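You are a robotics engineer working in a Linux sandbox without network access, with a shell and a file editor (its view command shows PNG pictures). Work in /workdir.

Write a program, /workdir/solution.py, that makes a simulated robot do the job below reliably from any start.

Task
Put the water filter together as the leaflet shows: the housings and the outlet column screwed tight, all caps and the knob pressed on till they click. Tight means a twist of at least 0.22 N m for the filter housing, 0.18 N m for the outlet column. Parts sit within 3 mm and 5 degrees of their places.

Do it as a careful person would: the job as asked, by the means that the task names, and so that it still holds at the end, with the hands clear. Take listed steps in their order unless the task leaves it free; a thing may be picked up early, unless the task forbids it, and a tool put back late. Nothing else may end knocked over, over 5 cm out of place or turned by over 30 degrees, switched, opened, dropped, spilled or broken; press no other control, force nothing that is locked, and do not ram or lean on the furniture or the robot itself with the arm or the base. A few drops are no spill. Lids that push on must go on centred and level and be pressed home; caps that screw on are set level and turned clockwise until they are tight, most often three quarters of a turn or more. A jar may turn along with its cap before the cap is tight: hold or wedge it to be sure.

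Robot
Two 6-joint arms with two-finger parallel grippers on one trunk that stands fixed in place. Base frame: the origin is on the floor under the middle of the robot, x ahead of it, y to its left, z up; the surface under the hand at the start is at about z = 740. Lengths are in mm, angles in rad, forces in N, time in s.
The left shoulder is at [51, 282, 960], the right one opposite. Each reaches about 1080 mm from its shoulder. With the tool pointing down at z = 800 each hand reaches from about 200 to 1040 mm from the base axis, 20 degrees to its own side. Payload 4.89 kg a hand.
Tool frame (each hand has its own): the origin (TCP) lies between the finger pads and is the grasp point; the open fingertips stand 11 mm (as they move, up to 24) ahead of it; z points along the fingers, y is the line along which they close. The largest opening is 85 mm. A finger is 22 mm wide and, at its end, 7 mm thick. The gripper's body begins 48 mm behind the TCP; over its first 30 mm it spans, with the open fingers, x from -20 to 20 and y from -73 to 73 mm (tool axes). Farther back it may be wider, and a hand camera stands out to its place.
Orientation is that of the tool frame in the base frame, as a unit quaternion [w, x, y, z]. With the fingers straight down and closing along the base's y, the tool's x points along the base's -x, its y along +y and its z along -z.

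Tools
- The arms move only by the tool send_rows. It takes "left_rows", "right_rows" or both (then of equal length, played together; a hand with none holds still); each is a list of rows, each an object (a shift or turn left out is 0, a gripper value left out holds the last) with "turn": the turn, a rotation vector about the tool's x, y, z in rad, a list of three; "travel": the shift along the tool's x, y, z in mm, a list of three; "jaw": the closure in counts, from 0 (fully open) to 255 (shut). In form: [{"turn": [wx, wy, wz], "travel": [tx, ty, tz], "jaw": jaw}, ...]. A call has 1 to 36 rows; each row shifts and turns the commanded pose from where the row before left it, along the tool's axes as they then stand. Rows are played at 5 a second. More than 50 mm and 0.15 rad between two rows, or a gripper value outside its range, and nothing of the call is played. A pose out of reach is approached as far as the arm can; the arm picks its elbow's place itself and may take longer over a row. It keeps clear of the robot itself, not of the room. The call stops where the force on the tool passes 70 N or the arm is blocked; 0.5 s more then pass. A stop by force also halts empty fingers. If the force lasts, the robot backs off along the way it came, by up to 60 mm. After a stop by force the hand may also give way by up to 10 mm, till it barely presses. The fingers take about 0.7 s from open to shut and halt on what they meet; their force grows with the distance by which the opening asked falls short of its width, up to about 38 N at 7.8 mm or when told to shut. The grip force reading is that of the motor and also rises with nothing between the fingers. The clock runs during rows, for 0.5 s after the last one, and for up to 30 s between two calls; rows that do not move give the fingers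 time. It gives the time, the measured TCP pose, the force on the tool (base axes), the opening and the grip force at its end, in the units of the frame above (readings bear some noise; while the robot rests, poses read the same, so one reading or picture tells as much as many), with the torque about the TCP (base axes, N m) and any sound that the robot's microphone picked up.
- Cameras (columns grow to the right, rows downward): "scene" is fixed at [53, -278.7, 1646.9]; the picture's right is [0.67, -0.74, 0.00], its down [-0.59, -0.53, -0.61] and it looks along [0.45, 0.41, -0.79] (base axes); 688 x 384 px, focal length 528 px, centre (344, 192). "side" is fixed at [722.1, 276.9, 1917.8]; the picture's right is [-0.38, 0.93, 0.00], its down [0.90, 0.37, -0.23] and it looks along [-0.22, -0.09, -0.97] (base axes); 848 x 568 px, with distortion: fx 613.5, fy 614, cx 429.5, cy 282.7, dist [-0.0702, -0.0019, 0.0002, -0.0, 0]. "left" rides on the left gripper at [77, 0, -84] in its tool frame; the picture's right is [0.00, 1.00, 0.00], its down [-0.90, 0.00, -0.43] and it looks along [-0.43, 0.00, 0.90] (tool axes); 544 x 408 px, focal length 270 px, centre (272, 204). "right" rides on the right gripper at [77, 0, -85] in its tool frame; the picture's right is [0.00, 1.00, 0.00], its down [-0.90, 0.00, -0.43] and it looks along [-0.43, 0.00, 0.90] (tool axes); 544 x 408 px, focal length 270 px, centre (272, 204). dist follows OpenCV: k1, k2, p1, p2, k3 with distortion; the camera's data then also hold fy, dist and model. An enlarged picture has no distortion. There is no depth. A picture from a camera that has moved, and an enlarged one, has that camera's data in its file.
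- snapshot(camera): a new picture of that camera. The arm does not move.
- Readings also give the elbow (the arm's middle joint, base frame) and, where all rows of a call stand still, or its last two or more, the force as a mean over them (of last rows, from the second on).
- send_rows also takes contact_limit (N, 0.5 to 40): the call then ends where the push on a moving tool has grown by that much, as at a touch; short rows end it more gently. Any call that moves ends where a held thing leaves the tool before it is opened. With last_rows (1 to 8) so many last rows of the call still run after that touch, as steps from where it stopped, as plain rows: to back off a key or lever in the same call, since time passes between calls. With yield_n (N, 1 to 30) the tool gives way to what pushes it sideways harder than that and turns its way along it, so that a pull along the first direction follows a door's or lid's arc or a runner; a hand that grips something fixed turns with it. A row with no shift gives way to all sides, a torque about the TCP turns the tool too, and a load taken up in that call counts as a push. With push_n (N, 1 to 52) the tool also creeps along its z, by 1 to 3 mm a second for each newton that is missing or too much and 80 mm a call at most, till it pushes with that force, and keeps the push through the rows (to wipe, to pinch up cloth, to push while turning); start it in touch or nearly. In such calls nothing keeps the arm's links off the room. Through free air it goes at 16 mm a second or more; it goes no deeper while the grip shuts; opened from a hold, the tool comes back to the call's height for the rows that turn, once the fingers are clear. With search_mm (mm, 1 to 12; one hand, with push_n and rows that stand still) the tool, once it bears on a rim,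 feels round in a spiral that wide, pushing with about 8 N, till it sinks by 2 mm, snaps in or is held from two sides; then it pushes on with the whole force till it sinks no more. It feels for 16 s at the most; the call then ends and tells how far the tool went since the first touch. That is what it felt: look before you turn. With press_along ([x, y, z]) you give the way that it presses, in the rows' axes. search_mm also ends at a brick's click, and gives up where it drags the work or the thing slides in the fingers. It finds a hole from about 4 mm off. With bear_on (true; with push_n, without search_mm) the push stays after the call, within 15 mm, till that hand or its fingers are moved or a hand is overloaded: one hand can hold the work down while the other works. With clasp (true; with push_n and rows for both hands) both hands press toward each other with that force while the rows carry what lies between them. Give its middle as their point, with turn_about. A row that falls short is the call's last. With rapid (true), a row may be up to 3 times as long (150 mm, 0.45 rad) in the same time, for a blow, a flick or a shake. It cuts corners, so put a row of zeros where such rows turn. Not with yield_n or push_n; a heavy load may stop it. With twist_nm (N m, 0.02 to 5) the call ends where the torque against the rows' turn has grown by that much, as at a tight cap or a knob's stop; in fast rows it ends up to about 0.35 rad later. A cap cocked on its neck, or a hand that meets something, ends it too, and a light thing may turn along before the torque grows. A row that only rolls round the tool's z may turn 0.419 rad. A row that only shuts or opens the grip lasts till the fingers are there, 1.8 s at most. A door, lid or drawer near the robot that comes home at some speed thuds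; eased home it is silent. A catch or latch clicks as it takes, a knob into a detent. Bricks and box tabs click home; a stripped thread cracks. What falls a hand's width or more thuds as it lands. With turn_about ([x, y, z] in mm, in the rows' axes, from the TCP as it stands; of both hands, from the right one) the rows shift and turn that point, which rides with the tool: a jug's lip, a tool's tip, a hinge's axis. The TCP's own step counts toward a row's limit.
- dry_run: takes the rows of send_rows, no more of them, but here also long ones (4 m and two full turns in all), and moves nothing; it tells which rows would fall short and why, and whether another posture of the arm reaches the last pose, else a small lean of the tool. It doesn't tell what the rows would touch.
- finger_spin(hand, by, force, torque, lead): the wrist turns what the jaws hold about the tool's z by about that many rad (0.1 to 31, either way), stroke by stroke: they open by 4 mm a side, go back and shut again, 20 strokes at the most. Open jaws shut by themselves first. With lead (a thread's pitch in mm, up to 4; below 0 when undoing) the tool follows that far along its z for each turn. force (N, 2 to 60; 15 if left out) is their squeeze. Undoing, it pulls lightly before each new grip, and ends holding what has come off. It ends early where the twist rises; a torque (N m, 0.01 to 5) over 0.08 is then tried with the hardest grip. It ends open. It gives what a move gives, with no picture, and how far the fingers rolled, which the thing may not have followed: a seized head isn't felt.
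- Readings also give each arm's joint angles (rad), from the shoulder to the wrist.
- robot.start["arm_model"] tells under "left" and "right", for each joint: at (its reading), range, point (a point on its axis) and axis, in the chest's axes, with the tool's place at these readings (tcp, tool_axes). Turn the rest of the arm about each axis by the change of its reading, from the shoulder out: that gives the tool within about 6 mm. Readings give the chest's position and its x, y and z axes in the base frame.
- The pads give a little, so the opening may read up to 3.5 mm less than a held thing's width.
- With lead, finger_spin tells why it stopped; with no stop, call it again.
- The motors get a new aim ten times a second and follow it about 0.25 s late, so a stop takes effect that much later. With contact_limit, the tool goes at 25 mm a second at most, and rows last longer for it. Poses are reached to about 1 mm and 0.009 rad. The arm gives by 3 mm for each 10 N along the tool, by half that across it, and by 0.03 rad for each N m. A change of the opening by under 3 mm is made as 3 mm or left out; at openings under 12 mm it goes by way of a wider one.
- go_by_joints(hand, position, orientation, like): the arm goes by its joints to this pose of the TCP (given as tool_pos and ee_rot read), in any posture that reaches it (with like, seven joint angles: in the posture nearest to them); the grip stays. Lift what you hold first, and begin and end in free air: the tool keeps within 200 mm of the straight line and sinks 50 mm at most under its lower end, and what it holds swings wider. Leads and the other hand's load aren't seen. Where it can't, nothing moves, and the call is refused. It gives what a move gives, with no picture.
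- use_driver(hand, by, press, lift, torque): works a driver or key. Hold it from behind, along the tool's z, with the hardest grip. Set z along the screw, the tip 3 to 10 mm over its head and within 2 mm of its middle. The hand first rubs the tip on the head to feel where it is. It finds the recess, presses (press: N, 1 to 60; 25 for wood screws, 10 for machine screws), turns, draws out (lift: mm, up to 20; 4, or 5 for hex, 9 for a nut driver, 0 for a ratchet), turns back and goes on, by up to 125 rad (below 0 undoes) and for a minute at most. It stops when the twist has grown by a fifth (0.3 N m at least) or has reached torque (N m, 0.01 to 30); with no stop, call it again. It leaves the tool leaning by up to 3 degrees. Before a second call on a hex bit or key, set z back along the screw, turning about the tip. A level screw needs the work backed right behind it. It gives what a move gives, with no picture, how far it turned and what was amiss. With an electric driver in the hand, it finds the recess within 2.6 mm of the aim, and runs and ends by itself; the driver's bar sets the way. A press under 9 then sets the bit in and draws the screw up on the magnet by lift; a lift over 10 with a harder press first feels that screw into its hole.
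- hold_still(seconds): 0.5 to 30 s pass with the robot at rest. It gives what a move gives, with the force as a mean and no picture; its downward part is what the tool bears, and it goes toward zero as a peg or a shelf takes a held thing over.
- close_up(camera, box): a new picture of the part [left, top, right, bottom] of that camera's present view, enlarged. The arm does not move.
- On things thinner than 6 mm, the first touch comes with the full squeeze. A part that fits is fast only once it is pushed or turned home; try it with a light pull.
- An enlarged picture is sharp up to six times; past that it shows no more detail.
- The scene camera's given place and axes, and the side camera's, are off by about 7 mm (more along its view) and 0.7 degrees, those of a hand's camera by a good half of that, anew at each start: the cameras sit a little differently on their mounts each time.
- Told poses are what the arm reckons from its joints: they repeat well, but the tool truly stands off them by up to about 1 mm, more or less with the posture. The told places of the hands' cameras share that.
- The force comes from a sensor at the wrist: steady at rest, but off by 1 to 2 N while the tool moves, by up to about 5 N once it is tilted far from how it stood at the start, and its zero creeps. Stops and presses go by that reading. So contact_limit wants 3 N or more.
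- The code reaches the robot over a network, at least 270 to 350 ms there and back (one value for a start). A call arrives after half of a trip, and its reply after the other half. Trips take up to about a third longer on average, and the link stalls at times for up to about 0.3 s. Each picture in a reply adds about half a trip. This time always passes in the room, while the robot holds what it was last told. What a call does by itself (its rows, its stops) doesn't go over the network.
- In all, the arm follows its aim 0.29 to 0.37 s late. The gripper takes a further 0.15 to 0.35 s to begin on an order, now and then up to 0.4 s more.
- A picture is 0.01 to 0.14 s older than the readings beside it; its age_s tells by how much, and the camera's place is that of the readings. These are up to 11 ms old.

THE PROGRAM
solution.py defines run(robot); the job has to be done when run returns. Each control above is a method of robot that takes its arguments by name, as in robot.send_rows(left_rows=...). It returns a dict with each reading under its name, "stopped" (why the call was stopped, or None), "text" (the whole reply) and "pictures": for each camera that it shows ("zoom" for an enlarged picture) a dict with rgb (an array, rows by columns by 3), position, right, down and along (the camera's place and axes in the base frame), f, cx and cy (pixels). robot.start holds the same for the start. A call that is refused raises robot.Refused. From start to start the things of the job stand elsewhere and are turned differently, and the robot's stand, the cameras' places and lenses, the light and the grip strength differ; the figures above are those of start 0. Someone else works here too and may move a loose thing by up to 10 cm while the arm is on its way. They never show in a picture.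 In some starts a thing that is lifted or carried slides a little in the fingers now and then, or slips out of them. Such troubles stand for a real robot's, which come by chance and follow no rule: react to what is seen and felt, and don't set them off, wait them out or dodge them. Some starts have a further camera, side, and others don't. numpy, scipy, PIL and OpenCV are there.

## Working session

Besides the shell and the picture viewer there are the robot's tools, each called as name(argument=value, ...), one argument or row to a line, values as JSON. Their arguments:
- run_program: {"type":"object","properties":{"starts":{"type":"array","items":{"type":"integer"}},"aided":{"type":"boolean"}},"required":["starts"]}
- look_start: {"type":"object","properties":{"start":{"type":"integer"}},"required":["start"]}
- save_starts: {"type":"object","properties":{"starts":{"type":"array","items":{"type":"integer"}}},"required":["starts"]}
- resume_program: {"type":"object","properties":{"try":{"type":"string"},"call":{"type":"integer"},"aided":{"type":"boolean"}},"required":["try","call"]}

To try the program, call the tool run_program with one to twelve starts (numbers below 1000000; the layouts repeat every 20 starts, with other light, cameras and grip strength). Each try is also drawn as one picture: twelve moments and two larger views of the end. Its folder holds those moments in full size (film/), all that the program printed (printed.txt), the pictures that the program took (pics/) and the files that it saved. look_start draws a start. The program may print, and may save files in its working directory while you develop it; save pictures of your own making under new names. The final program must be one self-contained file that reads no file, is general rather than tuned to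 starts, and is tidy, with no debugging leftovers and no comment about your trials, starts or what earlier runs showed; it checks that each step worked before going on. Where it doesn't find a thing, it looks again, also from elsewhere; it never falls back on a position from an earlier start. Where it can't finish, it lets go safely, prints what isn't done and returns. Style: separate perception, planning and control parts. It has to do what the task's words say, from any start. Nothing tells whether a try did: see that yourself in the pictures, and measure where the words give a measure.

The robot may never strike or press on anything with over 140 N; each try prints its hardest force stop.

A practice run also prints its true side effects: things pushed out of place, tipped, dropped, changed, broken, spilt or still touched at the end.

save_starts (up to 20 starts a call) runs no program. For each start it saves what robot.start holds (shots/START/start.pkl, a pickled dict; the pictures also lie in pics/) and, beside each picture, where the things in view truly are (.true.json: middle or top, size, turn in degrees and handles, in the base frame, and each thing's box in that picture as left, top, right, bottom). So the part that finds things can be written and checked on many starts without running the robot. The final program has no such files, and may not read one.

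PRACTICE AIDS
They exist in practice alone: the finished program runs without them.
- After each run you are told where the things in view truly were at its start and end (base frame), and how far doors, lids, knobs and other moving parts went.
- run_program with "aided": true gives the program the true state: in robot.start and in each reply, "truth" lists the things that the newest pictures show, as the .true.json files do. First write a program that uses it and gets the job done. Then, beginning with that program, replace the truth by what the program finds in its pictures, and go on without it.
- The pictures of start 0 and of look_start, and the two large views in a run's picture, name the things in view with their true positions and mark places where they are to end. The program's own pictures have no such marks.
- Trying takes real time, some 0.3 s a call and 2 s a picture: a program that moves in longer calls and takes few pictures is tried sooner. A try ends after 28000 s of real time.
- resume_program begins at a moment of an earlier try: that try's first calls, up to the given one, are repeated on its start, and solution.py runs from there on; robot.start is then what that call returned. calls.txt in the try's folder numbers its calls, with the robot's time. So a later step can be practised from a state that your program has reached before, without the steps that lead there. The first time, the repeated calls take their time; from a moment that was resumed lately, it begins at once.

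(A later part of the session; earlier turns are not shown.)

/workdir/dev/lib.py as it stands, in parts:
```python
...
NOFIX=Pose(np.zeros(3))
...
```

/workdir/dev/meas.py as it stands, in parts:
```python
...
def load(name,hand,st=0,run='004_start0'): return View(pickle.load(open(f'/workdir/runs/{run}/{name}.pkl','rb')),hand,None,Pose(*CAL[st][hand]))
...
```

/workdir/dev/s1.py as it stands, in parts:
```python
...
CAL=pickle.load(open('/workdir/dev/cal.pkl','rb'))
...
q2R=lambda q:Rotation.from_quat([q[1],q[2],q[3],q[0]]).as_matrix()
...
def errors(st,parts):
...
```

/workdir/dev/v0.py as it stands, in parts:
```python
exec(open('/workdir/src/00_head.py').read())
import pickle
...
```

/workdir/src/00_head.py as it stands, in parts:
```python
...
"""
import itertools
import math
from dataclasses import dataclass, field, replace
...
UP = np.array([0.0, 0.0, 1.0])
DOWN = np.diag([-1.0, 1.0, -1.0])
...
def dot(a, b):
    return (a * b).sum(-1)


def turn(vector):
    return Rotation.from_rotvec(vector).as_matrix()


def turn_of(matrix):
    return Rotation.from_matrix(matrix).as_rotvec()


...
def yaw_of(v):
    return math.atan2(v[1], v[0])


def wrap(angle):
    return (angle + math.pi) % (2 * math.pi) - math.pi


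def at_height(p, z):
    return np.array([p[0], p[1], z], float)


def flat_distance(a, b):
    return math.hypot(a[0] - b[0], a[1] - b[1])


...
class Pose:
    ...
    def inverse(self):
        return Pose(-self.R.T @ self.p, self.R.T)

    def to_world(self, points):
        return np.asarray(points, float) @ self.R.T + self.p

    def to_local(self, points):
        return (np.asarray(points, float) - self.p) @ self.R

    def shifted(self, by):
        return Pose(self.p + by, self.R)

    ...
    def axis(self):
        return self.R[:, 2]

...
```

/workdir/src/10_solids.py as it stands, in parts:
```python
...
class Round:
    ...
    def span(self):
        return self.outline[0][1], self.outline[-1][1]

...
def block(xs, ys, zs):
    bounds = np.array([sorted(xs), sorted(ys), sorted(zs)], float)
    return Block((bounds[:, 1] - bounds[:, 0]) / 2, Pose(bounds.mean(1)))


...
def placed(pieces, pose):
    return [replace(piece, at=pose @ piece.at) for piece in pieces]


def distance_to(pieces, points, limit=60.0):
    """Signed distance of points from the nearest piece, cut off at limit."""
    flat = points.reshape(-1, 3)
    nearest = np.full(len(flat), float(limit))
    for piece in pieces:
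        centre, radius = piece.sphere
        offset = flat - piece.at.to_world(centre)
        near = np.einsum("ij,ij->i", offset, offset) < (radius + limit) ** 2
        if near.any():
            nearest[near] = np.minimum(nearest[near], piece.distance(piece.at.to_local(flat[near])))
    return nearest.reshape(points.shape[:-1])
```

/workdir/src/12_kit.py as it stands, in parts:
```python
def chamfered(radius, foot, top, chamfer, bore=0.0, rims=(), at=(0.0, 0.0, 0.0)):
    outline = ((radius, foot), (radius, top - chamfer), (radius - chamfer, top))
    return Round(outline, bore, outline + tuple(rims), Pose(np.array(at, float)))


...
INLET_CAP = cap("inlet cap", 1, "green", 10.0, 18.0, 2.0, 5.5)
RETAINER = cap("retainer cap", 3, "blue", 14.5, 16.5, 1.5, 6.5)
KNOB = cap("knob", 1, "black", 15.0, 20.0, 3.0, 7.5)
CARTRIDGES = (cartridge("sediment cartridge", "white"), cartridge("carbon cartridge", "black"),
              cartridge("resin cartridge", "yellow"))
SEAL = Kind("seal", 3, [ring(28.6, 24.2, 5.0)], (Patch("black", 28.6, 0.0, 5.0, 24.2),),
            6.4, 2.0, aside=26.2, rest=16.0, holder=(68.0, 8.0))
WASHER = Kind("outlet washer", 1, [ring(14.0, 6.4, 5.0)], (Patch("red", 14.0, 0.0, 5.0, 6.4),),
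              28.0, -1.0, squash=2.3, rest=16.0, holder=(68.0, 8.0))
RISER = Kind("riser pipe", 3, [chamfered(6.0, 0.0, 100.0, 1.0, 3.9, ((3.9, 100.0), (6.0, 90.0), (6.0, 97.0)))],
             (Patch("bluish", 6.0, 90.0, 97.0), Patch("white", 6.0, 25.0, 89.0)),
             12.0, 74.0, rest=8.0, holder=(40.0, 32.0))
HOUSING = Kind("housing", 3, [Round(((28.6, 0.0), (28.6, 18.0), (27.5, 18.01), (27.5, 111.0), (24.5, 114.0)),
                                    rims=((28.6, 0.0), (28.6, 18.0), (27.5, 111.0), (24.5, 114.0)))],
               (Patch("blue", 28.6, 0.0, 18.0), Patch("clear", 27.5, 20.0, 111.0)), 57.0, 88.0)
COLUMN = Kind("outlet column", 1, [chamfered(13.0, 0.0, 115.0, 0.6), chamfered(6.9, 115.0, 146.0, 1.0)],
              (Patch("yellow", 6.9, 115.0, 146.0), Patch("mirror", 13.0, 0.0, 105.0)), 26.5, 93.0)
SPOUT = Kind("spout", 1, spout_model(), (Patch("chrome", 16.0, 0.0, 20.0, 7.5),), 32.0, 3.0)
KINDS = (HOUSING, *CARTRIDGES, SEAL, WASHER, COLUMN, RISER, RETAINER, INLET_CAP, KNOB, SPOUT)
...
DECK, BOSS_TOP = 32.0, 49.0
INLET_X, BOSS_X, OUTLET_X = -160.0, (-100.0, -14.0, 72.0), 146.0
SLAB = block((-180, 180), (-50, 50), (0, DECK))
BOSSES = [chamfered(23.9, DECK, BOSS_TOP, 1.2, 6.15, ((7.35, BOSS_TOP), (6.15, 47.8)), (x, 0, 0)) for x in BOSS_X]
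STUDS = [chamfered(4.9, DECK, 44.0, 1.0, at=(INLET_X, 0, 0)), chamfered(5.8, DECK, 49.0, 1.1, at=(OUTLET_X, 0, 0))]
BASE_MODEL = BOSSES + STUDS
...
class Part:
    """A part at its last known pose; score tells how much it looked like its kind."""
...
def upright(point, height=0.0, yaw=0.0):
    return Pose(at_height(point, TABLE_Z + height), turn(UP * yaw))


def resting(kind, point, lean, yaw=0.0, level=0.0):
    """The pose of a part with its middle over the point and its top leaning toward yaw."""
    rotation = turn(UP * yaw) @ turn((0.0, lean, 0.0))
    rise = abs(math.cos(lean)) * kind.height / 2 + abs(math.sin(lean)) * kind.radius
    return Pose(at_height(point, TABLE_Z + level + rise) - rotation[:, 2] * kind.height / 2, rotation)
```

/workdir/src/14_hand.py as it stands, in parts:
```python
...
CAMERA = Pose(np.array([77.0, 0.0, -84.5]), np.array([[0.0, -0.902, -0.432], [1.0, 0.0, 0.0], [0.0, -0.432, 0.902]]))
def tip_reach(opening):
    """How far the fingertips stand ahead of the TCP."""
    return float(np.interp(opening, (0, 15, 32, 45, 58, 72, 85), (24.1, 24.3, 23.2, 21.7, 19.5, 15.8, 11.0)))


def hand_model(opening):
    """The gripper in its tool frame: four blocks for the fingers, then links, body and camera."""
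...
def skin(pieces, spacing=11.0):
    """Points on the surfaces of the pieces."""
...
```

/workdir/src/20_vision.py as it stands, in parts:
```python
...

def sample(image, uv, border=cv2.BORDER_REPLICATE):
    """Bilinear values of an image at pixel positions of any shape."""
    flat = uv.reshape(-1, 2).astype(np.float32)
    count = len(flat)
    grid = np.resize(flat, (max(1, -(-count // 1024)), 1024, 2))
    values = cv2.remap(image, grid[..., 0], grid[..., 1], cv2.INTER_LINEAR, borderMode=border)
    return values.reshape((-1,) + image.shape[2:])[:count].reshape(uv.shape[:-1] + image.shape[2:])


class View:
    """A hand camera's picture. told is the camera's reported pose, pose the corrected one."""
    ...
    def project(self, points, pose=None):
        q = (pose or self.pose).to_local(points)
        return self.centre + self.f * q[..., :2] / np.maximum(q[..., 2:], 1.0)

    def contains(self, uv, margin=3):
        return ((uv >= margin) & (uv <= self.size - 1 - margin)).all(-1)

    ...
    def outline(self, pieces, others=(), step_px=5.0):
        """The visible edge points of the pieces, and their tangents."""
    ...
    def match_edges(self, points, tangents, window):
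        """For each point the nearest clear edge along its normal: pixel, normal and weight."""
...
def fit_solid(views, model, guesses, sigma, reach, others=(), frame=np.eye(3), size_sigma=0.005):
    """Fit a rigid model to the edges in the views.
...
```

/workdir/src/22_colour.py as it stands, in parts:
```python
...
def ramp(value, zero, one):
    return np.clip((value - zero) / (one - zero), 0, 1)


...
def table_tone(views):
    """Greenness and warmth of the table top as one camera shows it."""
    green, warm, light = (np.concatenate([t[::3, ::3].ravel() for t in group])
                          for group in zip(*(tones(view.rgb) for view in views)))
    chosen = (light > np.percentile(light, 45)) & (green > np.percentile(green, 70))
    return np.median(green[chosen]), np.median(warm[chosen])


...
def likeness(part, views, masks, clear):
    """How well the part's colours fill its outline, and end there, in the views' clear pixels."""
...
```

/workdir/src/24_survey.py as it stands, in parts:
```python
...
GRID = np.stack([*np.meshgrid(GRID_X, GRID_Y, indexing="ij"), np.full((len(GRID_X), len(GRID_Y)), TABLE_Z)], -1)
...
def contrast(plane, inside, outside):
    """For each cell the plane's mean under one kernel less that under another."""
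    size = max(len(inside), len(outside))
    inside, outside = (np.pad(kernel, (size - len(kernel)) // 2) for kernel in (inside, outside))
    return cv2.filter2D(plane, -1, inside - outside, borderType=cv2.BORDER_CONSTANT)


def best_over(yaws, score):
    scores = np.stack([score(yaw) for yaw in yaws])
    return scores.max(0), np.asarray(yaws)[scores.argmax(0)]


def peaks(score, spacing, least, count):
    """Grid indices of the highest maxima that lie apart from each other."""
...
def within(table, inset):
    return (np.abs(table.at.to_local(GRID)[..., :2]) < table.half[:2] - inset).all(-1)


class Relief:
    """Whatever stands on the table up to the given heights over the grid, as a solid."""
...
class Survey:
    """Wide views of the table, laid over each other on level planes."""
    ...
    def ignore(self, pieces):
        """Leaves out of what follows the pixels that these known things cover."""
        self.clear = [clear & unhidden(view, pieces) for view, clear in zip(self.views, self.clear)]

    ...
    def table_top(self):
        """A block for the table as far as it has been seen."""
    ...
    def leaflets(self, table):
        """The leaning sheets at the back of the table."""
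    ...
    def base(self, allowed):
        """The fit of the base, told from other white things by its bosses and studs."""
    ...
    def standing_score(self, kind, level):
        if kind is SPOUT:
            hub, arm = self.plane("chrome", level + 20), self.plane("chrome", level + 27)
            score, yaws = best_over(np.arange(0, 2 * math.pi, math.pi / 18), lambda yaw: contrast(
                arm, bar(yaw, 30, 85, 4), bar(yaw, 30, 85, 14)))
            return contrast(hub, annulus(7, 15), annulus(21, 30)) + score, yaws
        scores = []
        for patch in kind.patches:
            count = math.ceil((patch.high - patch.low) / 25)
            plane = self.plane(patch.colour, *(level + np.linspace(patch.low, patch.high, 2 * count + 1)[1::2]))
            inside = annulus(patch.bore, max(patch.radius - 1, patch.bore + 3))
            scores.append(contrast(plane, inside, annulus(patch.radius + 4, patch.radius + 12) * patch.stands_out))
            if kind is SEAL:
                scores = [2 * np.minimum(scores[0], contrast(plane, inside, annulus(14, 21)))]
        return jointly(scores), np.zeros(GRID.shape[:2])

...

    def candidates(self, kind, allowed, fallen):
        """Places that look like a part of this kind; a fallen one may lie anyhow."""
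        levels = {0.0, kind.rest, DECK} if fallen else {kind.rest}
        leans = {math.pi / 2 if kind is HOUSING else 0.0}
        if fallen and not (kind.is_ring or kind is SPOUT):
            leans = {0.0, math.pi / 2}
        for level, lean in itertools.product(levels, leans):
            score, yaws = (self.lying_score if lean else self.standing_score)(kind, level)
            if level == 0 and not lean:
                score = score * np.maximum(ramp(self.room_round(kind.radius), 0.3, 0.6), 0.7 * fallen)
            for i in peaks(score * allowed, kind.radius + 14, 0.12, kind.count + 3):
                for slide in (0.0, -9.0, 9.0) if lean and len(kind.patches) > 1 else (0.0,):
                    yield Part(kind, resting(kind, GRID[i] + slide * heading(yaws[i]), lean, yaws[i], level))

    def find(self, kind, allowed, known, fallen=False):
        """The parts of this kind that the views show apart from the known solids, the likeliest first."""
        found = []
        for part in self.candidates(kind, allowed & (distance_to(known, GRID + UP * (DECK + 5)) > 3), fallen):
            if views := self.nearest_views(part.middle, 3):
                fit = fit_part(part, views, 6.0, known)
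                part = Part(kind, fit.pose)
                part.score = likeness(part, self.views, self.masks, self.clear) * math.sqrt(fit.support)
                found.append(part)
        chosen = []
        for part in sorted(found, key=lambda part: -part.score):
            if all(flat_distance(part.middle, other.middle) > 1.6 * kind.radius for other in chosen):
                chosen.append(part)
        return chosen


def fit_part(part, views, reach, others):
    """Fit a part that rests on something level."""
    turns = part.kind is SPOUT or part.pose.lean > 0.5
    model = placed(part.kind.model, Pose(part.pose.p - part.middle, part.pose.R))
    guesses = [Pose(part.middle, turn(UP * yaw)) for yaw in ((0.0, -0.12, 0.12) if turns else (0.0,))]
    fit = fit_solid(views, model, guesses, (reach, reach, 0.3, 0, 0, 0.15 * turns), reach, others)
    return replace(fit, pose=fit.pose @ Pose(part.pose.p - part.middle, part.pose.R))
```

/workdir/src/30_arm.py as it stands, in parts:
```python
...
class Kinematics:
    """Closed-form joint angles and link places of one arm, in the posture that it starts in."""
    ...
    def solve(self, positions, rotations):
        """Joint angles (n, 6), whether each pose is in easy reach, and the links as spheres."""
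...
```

```bash
cd /workdir; cat >> src/12_kit.py <<'E'


@dataclass(eq=False)
class Step:
    """One step of the leaflet: which part goes where along the base, and how it is fixed.

    The heights are those of the part's foot over the table: where it meets the guide that takes it,
    how far it sinks while it is held and lightly pushed, and where it ends.
    """
    kind: Kind
    x: float
    guide: Round
    entry: float
    rest: float
    seat: float
    fixing: str
    lead: float = 0.0
    torque: float = 0.0
    spread: float = 0.0


def leaflet_steps():
    """lead and torque belong to threads; spread is the opening with which fingertips press a ring home."""
    inlet, outlet = STUDS
    risers = [chamfered(6.0, 122.0, 134.0, 1.0, 3.9, ((3.9, 134.0), (6.0, 131.0)), (x, 0, 0)) for x in BOSS_X]
    pin = chamfered(6.9, 172.5, 183.0, 1.0, at=(OUTLET_X, 0, 0))
    steps = [Step(INLET_CAP, INLET_X, inlet, 44.0, 36.0, DECK, "snap")]
    steps += [Step(SEAL, x, boss, BOSS_TOP, 47.0, DECK, "press", spread=51.5) for x, boss in zip(BOSS_X, BOSSES)]
    steps += [Step(RISER, x, boss, BOSS_TOP, 34.0, 34.0, "slide") for x, boss in zip(BOSS_X, BOSSES)]
    steps += [Step(kind, x, riser, 134.0, BOSS_TOP, BOSS_TOP, "slide") for kind, x, riser in zip(CARTRIDGES, BOSS_X, risers)]
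    steps += [Step(RETAINER, x, riser, 134.0, 126.0, 121.4, "snap") for x, riser in zip(BOSS_X, risers)]
    steps += [Step(HOUSING, x, boss, BOSS_TOP, 43.4, 37.0, "screw", 2.3, 0.36) for x, boss in zip(BOSS_X, BOSSES)]
    return steps + [Step(WASHER, OUTLET_X, outlet, 49.0, 43.0, DECK, "press", spread=16.0),
                    Step(COLUMN, OUTLET_X, outlet, 49.0, 45.0, 37.0, "screw", 1.45, 0.30),
                    Step(SPOUT, OUTLET_X, pin, 183.0, 152.0, 152.0, "slide"),
                    Step(KNOB, OUTLET_X, pin, 183.0, 176.0, 172.3, "snap")]


def seat_pose(base, step, height):
    """Where the step's part stands at that height; its x points to the base's labelled side."""
    return base @ Pose(np.array([step.x, 0.0, height]), turn(-UP * math.pi / 2))
E
cat > src/26_measure.py <<'E'


# --------------------------------------------------------------------------------------
# Perception: close measurements
# --------------------------------------------------------------------------------------

def calibrate(stations, base):
    """A hand camera's true pose on its mount, relative to the told one, from views of the bosses.

    stations are lists of views taken with the TCP at one place; base is roughly known.
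    """
    sightings = []
    for station, views in enumerate(stations):
        for view, boss in itertools.product(views, BOSSES):
            if view.contains(view.project(base.to_world(boss.at.p + UP * BOSS_TOP)), 20):
                fit = fit_solid([view], [boss], [base], (10, 10, 5, 0, 0, 0), 12, size_sigma=0)
                points, tangents = view.outline(placed([boss], fit.pose))
                if fit.support > 0.45:
                    sightings.append((view, station, fit.pose.to_local(points), view.match_edges(points, tangents, 1.5)))

    def unpack(x):
        return Pose(x[:3], turn(x[3:6])), Pose(base.p + [x[6], x[7], 0], turn(UP * x[8]) @ base.R), x[9:].reshape(-1, 3)

    def residuals(x):
        correction, pose, offsets = unpack(x)
        terms = [x[:3] / 5, x[3:6] / 0.008, x[6:9] / (20, 20, 0.1), x[9:] / 0.25]
        for view, station, points, (edges, normals, weight) in sightings:
            error = dot(view.project(pose.to_world(points) + offsets[station], view.told @ correction) - edges, normals)
            terms.append(error / np.sqrt(1 + np.abs(error)) * np.sqrt(weight * 30 / len(error)) / 0.4)
        return np.concatenate(terms)

    return unpack(least_squares(residuals, np.zeros(9 + 3 * len(stations))).x)[:2]


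def fit_held(view, tool, kind, hold):
    """Where a held part lies in the tool's frame; it is taken to have stayed unless it has clearly slid."""
    model = placed(kind.model, hold)
    if kind.squash:
        model = [replace(piece, squash=1 - kind.squash / kind.width) for piece in model]
    droop = 0.08 if kind.aside else 0.006
    twist = 0.1 if kind is SPOUT else 0.04 if kind.aside else 0.0
    size_sigma = 0.03 if kind.is_ring else 0.005
    fit = fit_solid([view], model, [tool], (0.4, 0.4, 0.5, droop, 0.015, twist), 3.0, (), tool.R, size_sigma)
    if fit.support < SURE_SUPPORT or np.linalg.norm(fit.pose.p - tool.p) > 1.3:
        guesses = [tool @ Pose(np.zeros(3), turn((0.0, tilt, 0.0))) for tilt in (0.0, -0.1, 0.1, -0.22, 0.22)]
        slid = fit_solid([view], model, guesses, (2.5, 0.6, 5.0, droop, 0.1, twist), 10.0, (), tool.R, size_sigma)
        fit = slid if slid.support > fit.support - 0.05 else fit
    return replace(fit, pose=tool.inverse() @ fit.pose @ hold)


def fit_guide(view, base, stack, guide, others):
    """The base's pose as the stack at one place shows it, and as the guide on top alone does."""
    whole = fit_solid([view], stack, [base], (6, 6, 0.4, 0, 0, 0), 12.0, others)
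    rest = [piece for piece in stack if piece.radius > guide.radius + 1]
    alone = fit_solid([view], [guide], [whole.pose], (1, 1, 0.3, 0, 0, 0), 1.2, others + placed(rest, whole.pose))
    return whole, alone.pose if alone.support > LEAST_SUPPORT else whole.pose
E
python3 - <<'E'
s=open('/workdir/src/20_vision.py').read()
s=s.replace('''def sample(image''','''LEAST_SUPPORT, SURE_SUPPORT = 0.3, 0.55


def sample(image''',1)
open('/workdir/src/20_vision.py','w').write(s)
s=open('/workdir/src/10_solids.py').read()
s=s.replace('''    nearest = np.full(len(flat), float(limit))
    for piece in pieces:
        centre, radius = piece.sphere
        offset = flat - piece.at.to_world(centre)
''','''    nearest = np.full(len(flat), float(limit))
    low, high = flat.min(0, initial=np.inf), flat.max(0, initial=-np.inf)
    for piece in pieces:
        centre, radius = piece.sphere
        centre = piece.at.to_world(centre)
        if (np.maximum(low - centre, centre - high) > radius + limit).any():
            continue
        offset = flat - centre
''')
open('/workdir/src/10_solids.py','w').write(s)
E
cat > src/28_scene.py <<'E'


class Scene:
    """What is known of the workplace. The poses of the fitted parts are in the base's frame."""
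    ROBOT_STAND = block((-200, 190), (-510, 510), (0, 800))

    def __init__(self, table, leaflets, base, heights):
        self.table, self.base = table, base
        depth, length, _ = table.half
        walls = [block((depth, depth + 200), (-2000, 2000), (0, 1500)),
                 block((-2000, 2000), (length, length + 200), (0, 1500))]
        self.leaflets = leaflets
        self.fixtures = leaflets + placed(walls, table.at) + [self.ROBOT_STAND]
        self.relief, self.rail = Relief(heights), []
        self.loose, self.fitted = [], []

    def add_kit(self, parts, heights):
        """Takes in the parts found; what covers the table round those in holders is the low holder."""
        self.loose = list(parts)
        for part in parts:
            if part.kind.holder:
                reach, height = part.kind.holder
                near = np.linalg.norm((GRID - part.pose.p)[..., :2], axis=2) < reach
                heights = np.where(near, np.minimum(heights, height), heights)
        self.relief = Relief(heights)
        rings = np.array([part.pose.p for part in parts if part.kind.is_ring])
        if len(rings) > 2:
            middle = rings.mean(0)
            frame = upright(middle, 0.0, yaw_of(np.linalg.svd(rings - middle)[2][0]))
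            along = frame.to_local(rings)[:, 0]
            self.rail = placed([block((along.min() - 35, along.max() + 35), (-7, 7), (0, SEAL.rest))], frame)

    def assembly(self, x=None):
        """The pieces on the base in its own frame; with x, those at that place only."""
        pieces = BASE_MODEL + [piece for part in self.fitted for piece in part.pieces]
        return [piece for piece in pieces if x is None or flat_distance(piece.at.p, (x, 0)) < 1]

    def things(self, without=None):
        loose = [piece for part in self.loose if part is not without for piece in part.pieces]
        return self.fixtures + placed(self.assembly(), self.base) + loose

    def ground(self):
        """The solids that fingertips may come close to from above."""
        return [self.table, self.relief] + self.rail + placed([SLAB], self.base)
E
cat > src/32_plan.py <<'E'


GRIP_DEPTH = 14.0
RAISE = 48.0
MOST_TILT = 1.0
YAWS = np.arange(24) * math.pi / 12
SMALL_PITCHES = (0.0, 0.2, -0.2, 0.35, -0.35)


class NoWay(Exception):
    """The planner finds no way to do what is asked."""


def tool_rotation(yaw, pitch=0.0):
    return turn(UP * yaw) @ turn((0.0, pitch, 0.0)) @ DOWN


@functools.cache
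def hand_skin(opening):
    return skin(hand_model(opening))


def hold_for(kind, pitch, spin, floors):
    """The pose of a part in the frame of a tool that leans by pitch from the part's downward axis.

    floors are (lean, gap): with the part leaning so, the fingertips stay that far over its lowest point.
    """
    slant = abs(math.sin(pitch))
    crossing = (1 - slant) * (kind.tips + GRIP_DEPTH) + slant * max(kind.tips, kind.height / 2)
    depth = min(GRIP_DEPTH, (crossing - kind.tips) / math.cos(pitch)) if abs(pitch) < 0.5 else GRIP_DEPTH
    if abs(pitch) > 2.0:
        crossing = kind.height - crossing
    for lean, gap in floors:
        tilt = min(abs(wrap(pitch + lean)), abs(wrap(pitch - lean)), MOST_TILT)
        over_floor = np.interp(lean, (0, math.pi / 2, math.pi), (crossing, kind.radius, kind.height - crossing))
        depth = min(depth, (over_floor - gap - 11 * math.sin(tilt)) / math.cos(tilt))
    rotation = tool_rotation(spin, pitch)
    tcp = UP * crossing + rotation[:, 2] * (depth - tip_reach(kind.width)) + rotation[:, 1] * kind.aside
    return Pose(tcp, rotation).inverse()


def tools_for(kind, pose, hold):
    """The tool poses, fingers closing level and not tilted too far, that hold a part so at that pose."""
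    if kind is SPOUT:
        rotations = [pose.R]
    elif abs(pose.axis[2]) > 0.985:
        rotations = [turn(UP * yaw) @ turn((0.0, math.pi * (pose.axis[2] < 0), 0.0)) for yaw in YAWS]
    else:
        rotations = [turn(UP * (yaw_of(pose.axis) + flip)) @ turn((0.0, sign * pose.lean, 0.0))
                     for flip, sign in ((0, 1), (math.pi, -1))]
    tools = [Pose(pose.p, rotation) @ hold.inverse() for rotation in rotations]
    return [tool for tool in tools if -tool.axis[2] >= math.cos(MOST_TILT)]


def sweep(start, end, extra_turn=0.0, step=45.0, angle=0.14):
    """Evenly spaced poses after start up to end; extra_turn about the vertical takes the long way round."""
    swing = wrap(yaw_of(end.R[:, 1]) - yaw_of(start.R[:, 1])) + extra_turn
    rest = turn_of(start.R.T @ turn(-UP * swing) @ end.R)
    count = math.ceil(max(np.linalg.norm(end.p - start.p) / step, (abs(swing) + np.linalg.norm(rest)) / angle, 1e-3))
    return [Pose(start.p + share * (end.p - start.p), turn(UP * share * swing) @ start.R @ turn(share * rest))
            for share in np.arange(1, count + 1) / count]


def hover_rise(step, hold, stack_top):
    """How far over its seat a held part waits, so that the camera sees past it to the guide."""
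    camera_height = (hold.inverse() @ CAMERA).p[2]
    needed = step.kind.radius + min(step.guide.radius, 8.0) + 2
    sight = 30.0 if step.kind is SEAL else min(camera_height * needed / (CAMERA.p[0] - needed), 85.0)
    return max(step.entry + sight, stack_top + 22) - step.seat


@dataclass
class Transfer:
    """Taking a part with one hand to its seat or, if staged, to a free spot from where it gets there."""
    hand: str
    part: Part
    hold: Pose
    pick: Pose
    opening: float
    place: Pose
    cost: float
    staged: bool = False


class Planner:
    def __init__(self, scene, kinematics):
        self.scene, self.kinematics = scene, kinematics

    def clearance(self, hand, poses, body, without=None):
        """For each tool pose the room round the body's points and the arm (below 0 out of reach), and the joints."""
        positions, rotations = np.array([pose.p for pose in poses]), np.array([pose.R for pose in poses])
        joints, easy, spheres, radii = self.kinematics[hand].solve(positions, rotations)
        room = np.full(len(poses), -50.0)
        if easy.any():
            points = positions[easy, None] + np.einsum("nij,mj->nmi", rotations[easy], body)
            things, ground = self.scene.things(without), self.scene.ground()
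            over_ground = distance_to(ground, points, 25.0).min(1)
            room[easy] = np.min([distance_to(things, points, 25.0).min(1),
                                 np.where(over_ground > 0.2, distance_to(ground, points + UP * 6, 25.0).min(1), -1),
                                 (distance_to(things + ground, spheres[easy], 100.0) - radii).min(1) - 6], axis=0)
        return room, joints

    def costs(self, hand, tools, rises, opening, without=None):
        """How awkward it is to come straight down to each tool pose; infinite where it cannot be done."""
        poses = [tool.shifted(UP * rise) for tool in tools for rise in rises]
        room, joints = self.clearance(hand, poses, hand_skin(round(opening)), without)
        room, roll = room.reshape(len(tools), -1).min(1), joints[::len(rises), 5]
        return np.where(room >= 2.0, 0.2 * (10 - np.minimum(room, 10)) + 0.12 * roll ** 2, np.inf)

    def best_pick(self, hand, part, hold):
        """Cost, tool pose and opening of the best way to take a part with this hold."""
        tools, best = tools_for(part.kind, part.pose, hold), (np.inf, None, None)
        for spare, penalty in ((14.0 if part.kind.aside else 20.0, 0.0), (9.0, 0.7)):
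            if tools and best[0] > penalty + 0.5:
                opening = part.kind.width + spare
                costs = penalty + self.costs(hand, tools, (0, 15, 30, RAISE), opening, part)
                best = min(best, (costs.min(), tools[costs.argmin()], opening), key=lambda option: option[0])
        return best

    def stack_top(self, step):
        return max(piece.at.p[2] + piece.span[1] for piece in self.scene.assembly(step.x))

    def best_mount(self, hand, step, hold, without):
        """Cost and tool pose of the best way to bring a part with this hold to its seat."""
        seat = seat_pose(self.scene.base, step, step.seat)
        tools, top = tools_for(step.kind, seat, hold), hover_rise(step, hold, self.stack_top(step))
        lowest = step.rest + 3 - step.seat if step.kind.is_ring else 0.0
        rises = np.linspace(lowest, top, 2 + int((top - lowest) / 25))
        costs = self.costs(hand, tools, rises, step.kind.width + 11, without)
        guide = seat_pose(self.scene.base, step, step.entry).p
        others = [piece for piece in self.scene.things(without) if flat_distance(piece.at.p, guide) > 1]
        for i in np.flatnonzero(np.isfinite(costs)):
            sight = np.linspace(guide, (tools[i] @ CAMERA).p + UP * top, 30)
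            costs[i] += 0.25 * (10 - np.clip(distance_to(others, sight).min(), -10, 10))
        return costs.min(), tools[costs.argmin()]

    @staticmethod
    def holds(part, pitches, put_lean=None):
        on_rail = part.kind.is_ring and abs(part.level - part.kind.rest) < 2
        floors = [(part.pose.lean, -5.0 if on_rail else 1.0)] + ([] if put_lean is None else [(put_lean, -1.0)])
        spins = [side + swing for side in (0, math.pi) for swing in (0, -0.45, 0.45)] if part.kind is SPOUT else [0.0]
        return [(pitch, hold_for(part.kind, pitch, spin, floors)) for pitch in pitches for spin in spins]

    def direct(self, step, part, hand_costs, without):
        """The best transfer that takes an upright part straight to its seat, or None."""
        best = None
        pitches = (0.0,) if step.fixing == "screw" else SMALL_PITCHES
        for hand, (pitch, hold) in itertools.product(HANDS, self.holds(part, pitches) if part.pose.lean < 0.17 else ()):
            cost = hand_costs[hand] + 6 * abs(pitch)
            if best is None or cost + 0.5 < best.cost:
                pick_cost, pick, opening = self.best_pick(hand, part, hold)
                mount_cost, place = self.best_mount(hand, step, hold, without) if pick else (np.inf, None)
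                if cost + pick_cost + mount_cost < (best.cost if best else np.inf):
                    best = Transfer(hand, part, hold, pick, opening, place, cost + pick_cost + mount_cost)
        return best

    def free_spots(self, kind, near, without):
        """Bare places on the table, the roomy ones close to the given points first."""
        spots = GRID[::14, ::14][within(self.scene.table, 55 + kind.radius)[::14, ::14]]
        solids = self.scene.things(without) + self.scene.ground()[1:]
        room = np.min([distance_to(solids, spots + UP * height, 120.0) for height in (8, 60)], axis=0) - kind.radius
        detour = sum(np.linalg.norm((spots - point)[:, :2], axis=1) for point in near) + 5 * np.maximum(70 - room, 0)
        return [spots[i] for i in np.argsort(detour) if room[i] > 22]

    def best_put(self, hand, kind, pose, hold, without):
        """Cost and tool pose of the best way to put a held part down at that pose."""
        tools = tools_for(kind, pose, hold)
        costs = self.costs(hand, tools, (3, 25, RAISE + 20), kind.width + 16, without) if tools else [np.inf]
        return min(costs), tools[np.argmin(costs)] if tools else None

    def staged(self, step, part, hand_costs, lean):
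        """The best transfer that puts a part down elsewhere, upright (lean 0) or on its side, or None."""
        kind, change = part.kind, abs(part.pose.lean - lean)
        offsets = SMALL_PITCHES + (0.6, -0.6) if change < 0.4 else (0.0, 0.17, -0.17)
        pitches = [(offset, sign * ((part.pose.lean + lean) / 2 + offset)) for offset in offsets for sign in (1, -1)]
        picks = [(hand_costs[hand] + 3 * abs(offset) + pick[0], hand, hold, *pick[1:])
                 for hand in HANDS for offset, pitch in pitches[::1 if part.pose.lean + lean > 0.4 else 2]
                 for _, hold in self.holds(part, (pitch,), lean) if (pick := self.best_pick(hand, part, hold))[1]]
        picks = sorted(picks, key=lambda pick: pick[0])[:5]
        goal = seat_pose(self.scene.base, step, 0.0).p
        spots = [spot for spot in self.free_spots(kind, (part.middle, goal), part)
                 if change > 0.4 or flat_distance(spot, part.middle) > 60]
        yaws = (0.0, math.pi, math.pi / 2, -math.pi / 2) if lean or kind is SPOUT else (0.0,)
        for spot, yaw in itertools.product(spots[:6] + spots[6:90:4], yaws):
            there = Part(kind, resting(kind, spot, lean, yaw))
            if lean and distance_to(self.scene.things(part) + self.scene.ground()[1:], skin(there.pieces)).min() < 20:
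                continue
            for cost, hand, hold, pick, opening in picks:
                put_cost, place = self.best_put(hand, kind, there.pose, hold, part)
                if put_cost < 2.5:
                    with self.scene.supposing(part, there):
                        if lean or self.direct(step, there, hand_costs, there):
                            return Transfer(hand, part, hold, pick, opening, place, cost + put_cost, True)
                    break
        return None

    def transfer(self, step, parts, busy_hand):
        """The next transfer that brings one of the parts to its seat, or nearer to it."""
        hand_costs = {hand: 0.0 if hand == busy_hand else 0.4 for hand in HANDS}
        options = [option for part in parts if (option := self.direct(step, part, hand_costs, part))]
        if options:
            return min(options, key=lambda option: option.cost)
        goal = seat_pose(self.scene.base, step, 0.0).p
        for lean, part in itertools.product((0.0, math.pi / 2), sorted(parts, key=lambda p: flat_distance(p.middle, goal))):
            possible = part.pose.lean < 2.2 if lean == 0 else part.pose.lean > 0.4
            if possible and (option := self.staged(step, part, hand_costs, lean)):
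                return option
        raise NoWay(f"no grasp reaches the {step.kind.name}")

    def setting_down(self, hand, kind, hold, near):
        """A tool pose that stands a held part, or else lays it, on a free spot."""
        for lean, spot in itertools.product((0.0, math.pi / 2), self.free_spots(kind, (near,), None)[:40]):
            cost, place = self.best_put(hand, kind, resting(kind, spot, lean), hold, None)
            if np.isfinite(cost):
                return place
        raise NoWay(f"no free spot for the {kind.name}")

    def touch(self, hand, step, tool):
        """A pose close to the present one at which the fingertips' lowest edge lies on the seated part."""
        top = seat_pose(self.scene.base, step, step.seat + step.kind.height).p
        for pitch in SMALL_PITCHES:
            edge = np.array([-11.0 * np.sign(pitch), 0.0, tip_reach(step.spread)])
            tools = [Pose(top - rotation @ edge, rotation) for rotation in (tool_rotation(yaw, pitch) for yaw in YAWS)]
            costs = self.costs(hand, tools, (15, 30, RAISE), step.spread + 8)
            costs += 0.2 * np.array([np.linalg.norm(turn_of(option.R @ tool.R.T)) for option in tools])
            if np.isfinite(costs.min()):
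                return tools[costs.argmin()]
        raise NoWay(f"no room to press on the {step.kind.name}")

    def route(self, hand, start, goal, body, without=None):
        """The legs of a clear path: up as little as will do, across, and down."""
        middle_y, best = (start.p[1] + goal.p[1]) / 2, (4.0, None)
        lowest = min(start.p[2], goal.p[2])
        for height, via in itertools.product(np.arange(lowest, max(lowest + 1, 1170), 25.0), (None, 430.0, 600.0)):
            above = [Pose(at_height(pose.p, max(height, pose.p[2])), pose.R) for pose in (start, goal)]
            for extra_turn in (0.0, 2 * math.pi, -2 * math.pi):
                across = sweep(*above, extra_turn, 40.0 if via is None else 25.0)
                if via is not None:
                    shares = np.arange(1, len(across) + 1) / len(across)
                    bulge = np.array([via, middle_y, 0.0]) - at_height((above[0].p + above[1].p) / 2, 0.0)
                    across = [pose.shifted(bulge * math.sin(math.pi * share)) for pose, share in zip(across, shares)]
                legs = [sweep(start, above[0]), across, sweep(above[1], goal)]
                poses = [start] + [pose for leg in legs for pose in leg]
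                joints, easy, _, _ = self.kinematics[hand].solve(np.array([pose.p for pose in poses]),
                                                                 np.array([pose.R for pose in poses]))
                if easy[2:].all() and np.abs(np.diff(joints, axis=0)).max() < 1.0:
                    dense = [pose for a, b in zip([above[0]] + across, across) for pose in sweep(a, b, step=20.0)]
                    room = self.clearance(hand, dense, body, without)[0].min()
                    down = self.clearance(hand, sweep(above[1], goal, step=20.0), body, without)[0].min()
                    if down >= 1.0 and room > best[0] + 2:
                        best = room, legs
                    break
            if best[0] >= 18.0:
                break
        if best[1] is None:
            raise NoWay("no clear path")
        return best[1]
E
python3 - <<'E'
s=open('/workdir/src/28_scene.py').read()
s+='''
    @contextlib.contextmanager
    def supposing(self, part, instead):
        """For a while, the scene with a loose part put elsewhere."""
        loose, self.loose = self.loose, [instead if other is part else other for other in self.loose]
        yield
        self.loose = loose
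'''
open('/workdir/src/28_scene.py','w').write(s)
s=open('/workdir/src/00_head.py').read()
s=s.replace('import itertools\n','import contextlib\nimport functools\nimport itertools\n')
open('/workdir/src/00_head.py','w').write(s)
s=open('/workdir/src/24_survey.py').read()
s=s.replace('np.arange(0, 2 * math.pi, math.pi / 18), lambda yaw: contrast(\n                arm','np.arange(0, 2 * math.pi, math.pi / 36), lambda yaw: contrast(\n                arm')
s=s.replace('''    turns = part.kind is SPOUT or part.pose.lean > 0.5
''','''    turns = part.kind is SPOUT or abs(part.pose.axis[2]) < 0.9
    yaws = (0.0, -0.12, 0.12) if turns and part.kind is not SPOUT else (0.0,)
''').replace('for yaw in ((0.0, -0.12, 0.12) if turns else (0.0,))]','for yaw in yaws]')
s=s.replace('''    def find(self, kind, allowed, known, fallen=False):
        """The parts of this kind that the views show apart from the known solids, the likeliest first."""
        found = []
        for part in self.candidates(kind, allowed & (distance_to(known, GRID + UP * (DECK + 5)) > 3), fallen):''','''    def find(self, kind, expected, known, fallen=False):
        """The parts of this kind that the views show apart from the known solids, the likeliest first.

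        expected tells for each cell how well such a part may be there.
        """
        found = []
        for part in self.candidates(kind, expected * (distance_to(known, GRID + UP * (DECK + 5), 5.0) > 3), fallen):''')
s=s.replace('''                part = Part(kind, fit.pose)
                part.score = likeness(part, self.views, self.masks, self.clear) * math.sqrt(fit.support)
                found.append(part)
''','''                looks = likeness(Part(kind, fit.pose), self.views, self.masks, self.clear)
                found.append(Part(kind, fit.pose, part.score * looks * math.sqrt(fit.support)))
''')
s=s.replace('def candidates(self, kind, allowed, fallen)','def candidates(self, kind, expected, fallen)').replace('peaks(score * allowed, kind.radius','peaks(score * expected, kind.radius')
s=s.replace('lean, yaws[i], level))\n','lean, yaws[i], level), expected[i])\n')
s=s.replace('''def fit_part(part''','''    def kit(self, table, base, leaflets):
        """All parts of the kit that are seen, and the heights of what else covers the table."""
        known, parts = placed([SLAB] + BASE_MODEL, base) + leaflets, []
        expected = within(table, 0) * ramp(np.linalg.norm(GRID - base.p, axis=2), 850, 600)
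        self.ignore(known)
        for kind in KINDS:
            found = self.find(kind, expected, known)[:kind.count]
            pieces = [piece for part in found for piece in part.pieces]
            self.ignore(pieces)
            parts, known = parts + found, known + pieces
        return parts, self.heights(table, known)


def fit_part(part''').replace('        return chosen\n\n\n    def kit','        return chosen\n\n    def kit')
open('/workdir/src/24_survey.py','w').write(s)
E
cat > dev/p1.py <<'E'
import sys
args=sys.argv[1:]; sys.argv=sys.argv[:1]; __name__='x'
exec(open('/workdir/dev/s1.py').read())
def scene_of(st):
    D=pickle.load(open(f'/workdir/runs/006_start{st}/data.pkl','rb')); V=[]
    for h,pic,rd in D['survey']:
        T=Pose(np.array(rd[h+'_tool_pos']),q2R(rd[h+'_ee_rot'])); V.append(View(pic,h,Pose(*CAL[st][h]),placed(hand_model(85)[:7],T)))
    S=Survey(V,{h:table_tone([v for v in V if v.hand==h]) for h in HANDS})
    table=S.table_top(); B=S.base(within(table,0)).pose; S.ignore(placed([SLAB],B)); leaf=S.leaflets(table)
    parts,H=S.kit(table,B,leaf); sc=Scene(table,leaf,B,H); sc.add_kit(parts,H)
    s=D['start']; chest=Pose(np.array(s['chest position'],float),np.array(s['chest axes'],float).T)
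    return sc,{h:Kinematics(s['arm_model'][h],chest) for h in HANDS}
ang=lambda T:'%4.0f/%3.0f'%(math.degrees(wrap(yaw_of(T.R[:,1])-math.pi/2)),math.degrees(math.asin(T.R[2,0])))
def simulate(sc,K,verbose):
    P=Planner(sc,K); hand='left'; at={'left':Pose(np.array([400,300,1100.]),DOWN),'right':Pose(np.array([330,-480,1100.]),DOWN)}; line=''
    for step in leaflet_steps():
        for k in range(4):
            t0=time.time()
            try:
                T=P.transfer(step,[p for p in sc.loose if p.kind is step.kind],hand); hand=T.hand; t1=time.time()
                P.route(hand,at[hand],T.pick.shifted(UP*RAISE),hand_skin(round(T.opening)),T.part)
                sc.loose.remove(T.part)
                body=np.r_[hand_skin(round(step.kind.width)),skin(placed(step.kind.model,T.hold))]
                goal=T.place.shifted(UP*(RAISE if T.staged else hover_rise(step,T.hold,P.stack_top(step))))
                legs=P.route(hand,T.pick.shifted(UP*RAISE),goal,body); at[hand]=goal.shifted(UP*30)
                if step.fixing!='slide' and not T.staged: tt=P.touch(hand,step,T.place)
            except NoWay as e:
                print('   FAIL',step.kind.name,e,[p.middle.round() for p in sc.loose if p.kind is step.kind]); sc.loose=[p for p in sc.loose if p is not ([q for q in sc.loose if q.kind is step.kind]+[0])[0]]; break
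            if verbose or T.cost>3 or time.time()-t0>8 or (T.staged and step.kind is not HOUSING): print('  ',step.kind.name,hand,'STAGE' if T.staged else '',T.pick.p.round(),ang(T.pick),T.opening,'->',T.place.p.round(),ang(T.place),'cost %.1f'%T.cost,'z %.0f'%max(p.p[2] for p in legs[1]),'t %.1f %.1f'%(t1-t0,time.time()-t1), ang(tt) if step.fixing!='slide' and not T.staged else '')
            line+=hand[0].upper() if T.staged else hand[0]
            if not T.staged: break
            sc.loose.append(Part(step.kind,T.place@T.hold))
        sc.fitted.append(Part(step.kind,seat_pose(NOFIX,step,step.seat)))
    print('  ',line)
for st in map(int,args):
    t=time.time(); sc,K=scene_of(st); print('start',st,errors(st,sc.loose)); simulate(sc,K,len(args)==1); print('   t=%.0f'%(time.time()-t))
E
python3 dev/p1.py 0
```

```text
start 0 
   inlet cap left  [ 523. -144.  768.]  -45/  0 40.0 -> [608. 360. 801.]   45/  0 cost 0.1 z 845 t 0.2 0.2   45/  0
   seal left  [423. 253. 782.]    0/  0 20.4 -> [605. 327. 799.]    0/  0 cost 1.8 z 846 t 2.2 0.1    0/  0
   seal left  [429. 164. 782.]  -15/  0 20.4 -> [601. 241. 799.]    0/  0 cost 1.8 z 846 t 1.6 0.1    0/  0
   seal left  [424. 341. 782.]    0/  0 20.4 -> [604. 154. 799.]  -15/  0 cost 1.9 z 846 t 0.8 0.1  -15/  0
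   riser pipe left  [581. -18. 846.]  -30/  0 32.0 -> [605. 300. 873.]    0/  0 cost 0.0 z 936 t 0.6 0.1 
   riser pipe left  [627. -24. 846.]  -30/  0 32.0 -> [601. 215. 873.]    0/  0 cost 0.0 z 936 t 0.4 0.1 
   riser pipe left  [671. -29. 846.]  -30/  0 32.0 -> [598. 129. 873.]  -15/  0 cost 0.0 z 936 t 0.2 0.0 
   sediment cartridge left  [501. 402. 809.]   15/  0 60.0 -> [605. 300. 858.]    0/  0 cost 0.0 z 1028 t 0.3 0.0 
   carbon cartridge left  [378. 402. 808.]   15/  0 60.0 -> [601. 215. 858.]    0/  0 cost 0.0 z 1028 t 0.3 0.1 
   resin cartridge left  [655. 645. 808.]   75/-11 60.0 -> [596. 130. 858.]  -30/-11 cost 1.3 z 1020 t 0.7 2.0 
   retainer cap left  [484.  -5. 768.]  -30/  0 49.0 -> [605. 300. 890.]    0/  0 cost 0.9 z 948 t 0.7 0.2    0/  0
   retainer cap left  [ 487. -101.  768.]  -45/  0 49.0 -> [601. 215. 890.]    0/  0 cost 0.9 z 948 t 0.7 0.2    0/  0
   retainer cap left  [696.  91. 768.]   15/  0 49.0 -> [598. 129. 890.]  -15/  0 cost 0.9 z 948 t 0.4 0.2  -15/  0
   housing left STAGE [432. 485. 772.]  -53/ 45 77.0 -> [467. 463. 836.]   30/-45 cost 0.1 z 884 t 0.5 0.1 
   housing left  [470. 465. 848.]   30/  0 77.0 -> [605. 300. 886.]    0/  0 cost 0.0 z 1008 t 0.2 0.4    0/  0
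   FAIL housing no clear path [array([707., 513., 769.])]
   FAIL housing no grasp reaches the housing []
   outlet washer left  [421.  72. 778.]  -60/  0 48.0 -> [594.  55. 795.]  -45/  0 cost 1.6 z 901 t 0.4 0.3   60/  0
   outlet column left  [ 651. -131.  857.]  -30/  0 46.5 -> [594.  55. 894.]  -15/  0 cost 0.0 z 981 t 0.2 0.1  -15/  0
   spout right  [ 803. -109.  766.]  124/ -0 52.0 -> [594.  55. 919.]  -28/  0 cost 1.0 z 1003 t 0.2 3.2 
   knob right  [407. -99. 768.]   30/  0 50.0 -> [594.  55. 941.]   30/  0 cost 0.6 z 1002 t 0.4 0.2   30/  0
   lllllllllllllLlllrr
   t=33
```

```bash
cd /workdir; cat > /tmp/d.py <<'E'
import sys; sys.argv=sys.argv[:1]
exec(open('/workdir/dev/p1.py').read())
sc,K=scene_of(0); P=Planner(sc,K)
sc.loose=[p for p in sc.loose if p.kind is HOUSING]
def why(hand,T,op,wo):
    j,e,s,r=K[hand].solve(T.p[None],T.R[None]); pts=T.to_world(hand_skin(op))
    d=distance_to(sc.things(wo)+sc.ground(),s[0],100)-r
    return 'easy %s j %s hand %.0f ground %.0f link %.0f (#%d)'%(e[0],j[0],distance_to(sc.things(wo),pts).min(),distance_to(sc.ground(),pts).min(),d.min(),d.argmin()//7)
for p in sc.loose:
    print(p.middle,math.degrees(yaw_of(p.pose.axis)))
    for pitch in (.6,.785,.95,1.22,1.57,1.9):
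        for sg in (1,-1):
            h=P.holds(p,(sg*pitch,),0)[0][1]
            for T in tools_for(HOUSING,p.pose,h): print('  ',sg*pitch,ang(T),why('left',T,77,p),'| up',why('left',T.shifted(UP*48),77,p)[-32:])
E
python3 /tmp/d.py
```

```text
[706.91 513.5  768.73] -34.306091774982825
   0.6  146/-56 easy True j [-0.11  1.22  0.68  1.06  2.14  2.69] hand -18 ground -4 link -71 (#0) | up hand -18 ground 44 link -71 (#0)
   -0.6  -34/ 56 easy True j [-0.11  1.22  0.68  1.06  2.14 -0.45] hand -23 ground 15 link -71 (#0) | up hand -23 ground 60 link -71 (#0)
   0.785  146/-45 easy True j [-0.13  1.07  0.93  1.35  2.06  2.58] hand -10 ground 15 link -52 (#0) | up  hand -7 ground 60 link -43 (#0)
   -0.785  -34/ 45 easy True j [-0.13  1.07  0.93  1.35  2.06 -0.57] hand -16 ground 15 link -52 (#0) | up hand -11 ground 60 link -43 (#0)
   0.95  146/-36 easy True j [-0.16  0.96  1.1   1.59  1.98  2.48] hand -3 ground 16 link -24 (#0) | up ] hand -3 ground 60 link -2 (#0)
   -0.95  -34/ 36 easy True j [-0.16  0.96  1.1   1.59  1.98 -0.66] hand -8 ground 16 link -24 (#0) | up 6] hand 7 ground 60 link -2 (#0)
   1.22  146/-20 easy True j [-0.22  0.83  1.35  1.93  1.82  2.36] hand 8 ground 17 link 38 (#4) | up 6] hand 8 ground 60 link 38 (#4)
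   -1.22  -34/ 20 easy True j [-0.22  0.83  1.35  1.93  1.82 -0.79] hand 26 ground 17 link 38 (#4) | up ] hand 43 ground 60 link 38 (#4)
   1.57  146/ -0 easy True j [-0.31  0.71  1.61  2.32  1.57  2.23] hand 31 ground 20 link 38 (#4) | up ] hand 40 ground 60 link 38 (#4)
   -1.57  -34/  0 easy True j [-0.31  0.71  1.61  2.32  1.57 -0.91] hand 60 ground 20 link 38 (#4) | up ] hand 60 ground 60 link 38 (#4)
   1.9  146/ 19 easy True j [-0.41  0.67  1.81  2.65  1.29  2.15] hand 60 ground 17 link 38 (#4) | up ] hand 60 ground 60 link 38 (#4)
   -1.9  -34/-19 easy True j [-0.41  0.67  1.81  2.65  1.29 -0.99] hand 48 ground 17 link 38 (#4) | up ] hand 60 ground 60 link 38 (#4)
[408.55 516.57 768.34] -52.61265413471407
   0.6  127/-56 easy True j [-0.08  0.57  2.1   1.99  2.34  2.42] hand 60 ground -4 link 38 (#4) | up ] hand 60 ground 35 link 38 (#4)
   -0.6  -53/ 56 easy True j [-0.08  0.57  2.1   1.99  2.34 -0.72] hand 58 ground 15 link 38 (#4) | up ] hand 60 ground 60 link 38 (#4)
   0.785  127/-45 easy True j [-0.13  0.48  2.19  2.21  2.23  2.25] hand 60 ground 15 link 38 (#4) | up ] hand 60 ground 52 link 38 (#4)
   -0.785  -53/ 45 easy True j [-0.13  0.48  2.19  2.21  2.23 -0.89] hand 60 ground 15 link 38 (#4) | up ] hand 60 ground 60 link 38 (#4)
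   0.95  127/-36 easy True j [-0.2   0.41  2.27  2.37  2.12  2.11] hand 60 ground 15 link 38 (#4) | up ] hand 60 ground 60 link 38 (#4)
   -0.95  -53/ 36 easy True j [-0.2   0.41  2.27  2.37  2.12 -1.03] hand 60 ground 15 link 38 (#4) | up ] hand 60 ground 60 link 38 (#4)
   1.22  127/-20 easy True j [-0.33  0.31  2.39  2.58  1.9   1.91] hand 60 ground 17 link 38 (#4) | up ] hand 60 ground 60 link 38 (#4)
   -1.22  -53/ 20 easy True j [-0.33  0.31  2.39  2.58  1.9  -1.23] hand 60 ground 17 link 38 (#4) | up ] hand 60 ground 60 link 38 (#4)
   1.57  127/ -0 easy True j [-0.56  0.22  2.51  2.73  1.57  1.66] hand 60 ground 20 link 38 (#4) | up ] hand 60 ground 60 link 38 (#4)
   -1.57  -53/  0 easy True j [-0.56  0.22  2.51  2.73  1.57 -1.48] hand 60 ground 20 link 38 (#4) | up ] hand 60 ground 60 link 38 (#4)
   1.9  127/ 19 easy True j [-0.8   0.2   2.59  2.74  1.25  1.42] hand 60 ground 17 link 38 (#4) | up ] hand 60 ground 60 link 38 (#4)
   -1.9  -53/-19 easy True j [-0.8   0.2   2.59  2.74  1.25 -1.72] hand 60 ground 17 link 38 (#4) | up ] hand 60 ground 60 link 38 (#4)
[564.16 620.81 768.32] -74.49753460026615
   0.6  106/-56 easy True j [-0.18  0.74  1.96  2.57  2.54  1.73] hand -6 ground -4 link 38 (#4) | up ] hand 31 ground 44 link 38 (#4)
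   -0.6  -74/ 56 easy True j [-0.18  0.74  1.96  2.57  2.54 -1.41] hand -6 ground 15 link 38 (#4) | up ] hand 31 ground 60 link 38 (#4)
   0.785  106/-45 easy True j [-0.24  0.67  1.99  2.63  2.36  1.62] hand 4 ground 15 link 38 (#4) | up ] hand 41 ground 60 link 38 (#4)
   -0.785  -74/ 45 easy True j [-0.24  0.67  1.99  2.63  2.36 -1.52] hand 4 ground 15 link 38 (#4) | up ] hand 41 ground 60 link 38 (#4)
   0.95  106/-36 easy True j [-0.3   0.61  2.02  2.65  2.19  1.54] hand 13 ground 15 link 38 (#4) | up ] hand 47 ground 60 link 38 (#4)
   -0.95  -74/ 36 easy True j [-0.3   0.61  2.02  2.65  2.19 -1.61] hand 13 ground 15 link 38 (#4) | up ] hand 47 ground 60 link 38 (#4)
   1.22  106/-20 easy True j [-0.41  0.53  2.04  2.63  1.92  1.42] hand 27 ground 17 link 38 (#4) | up ] hand 56 ground 60 link 38 (#4)
   -1.22  -74/ 20 easy True j [-0.41  0.53  2.04  2.63  1.92 -1.72] hand 27 ground 17 link 38 (#4) | up ] hand 56 ground 60 link 38 (#4)
   1.57  106/ -0 easy True j [-0.57  0.48  2.04  2.53  1.57  1.27] hand 43 ground 20 link 33 (#2) | up ] hand 60 ground 60 link 33 (#2)
   -1.57  -74/  0 easy True j [-0.57  0.48  2.04  2.53  1.57 -1.87] hand 43 ground 20 link 33 (#2) | up ] hand 58 ground 60 link 33 (#2)
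   1.9  106/ 19 easy True j [-0.71  0.5   2.01  2.36  1.27  1.11] hand 50 ground 17 link -20 (#2) | up  hand 50 ground 60 link -20 (#2)
   -1.9  -74/-19 easy True j [-0.71  0.5   2.01  2.36  1.27 -2.03] hand 23 ground 17 link -20 (#2) | up  hand 23 ground 60 link -20 (#2)
```

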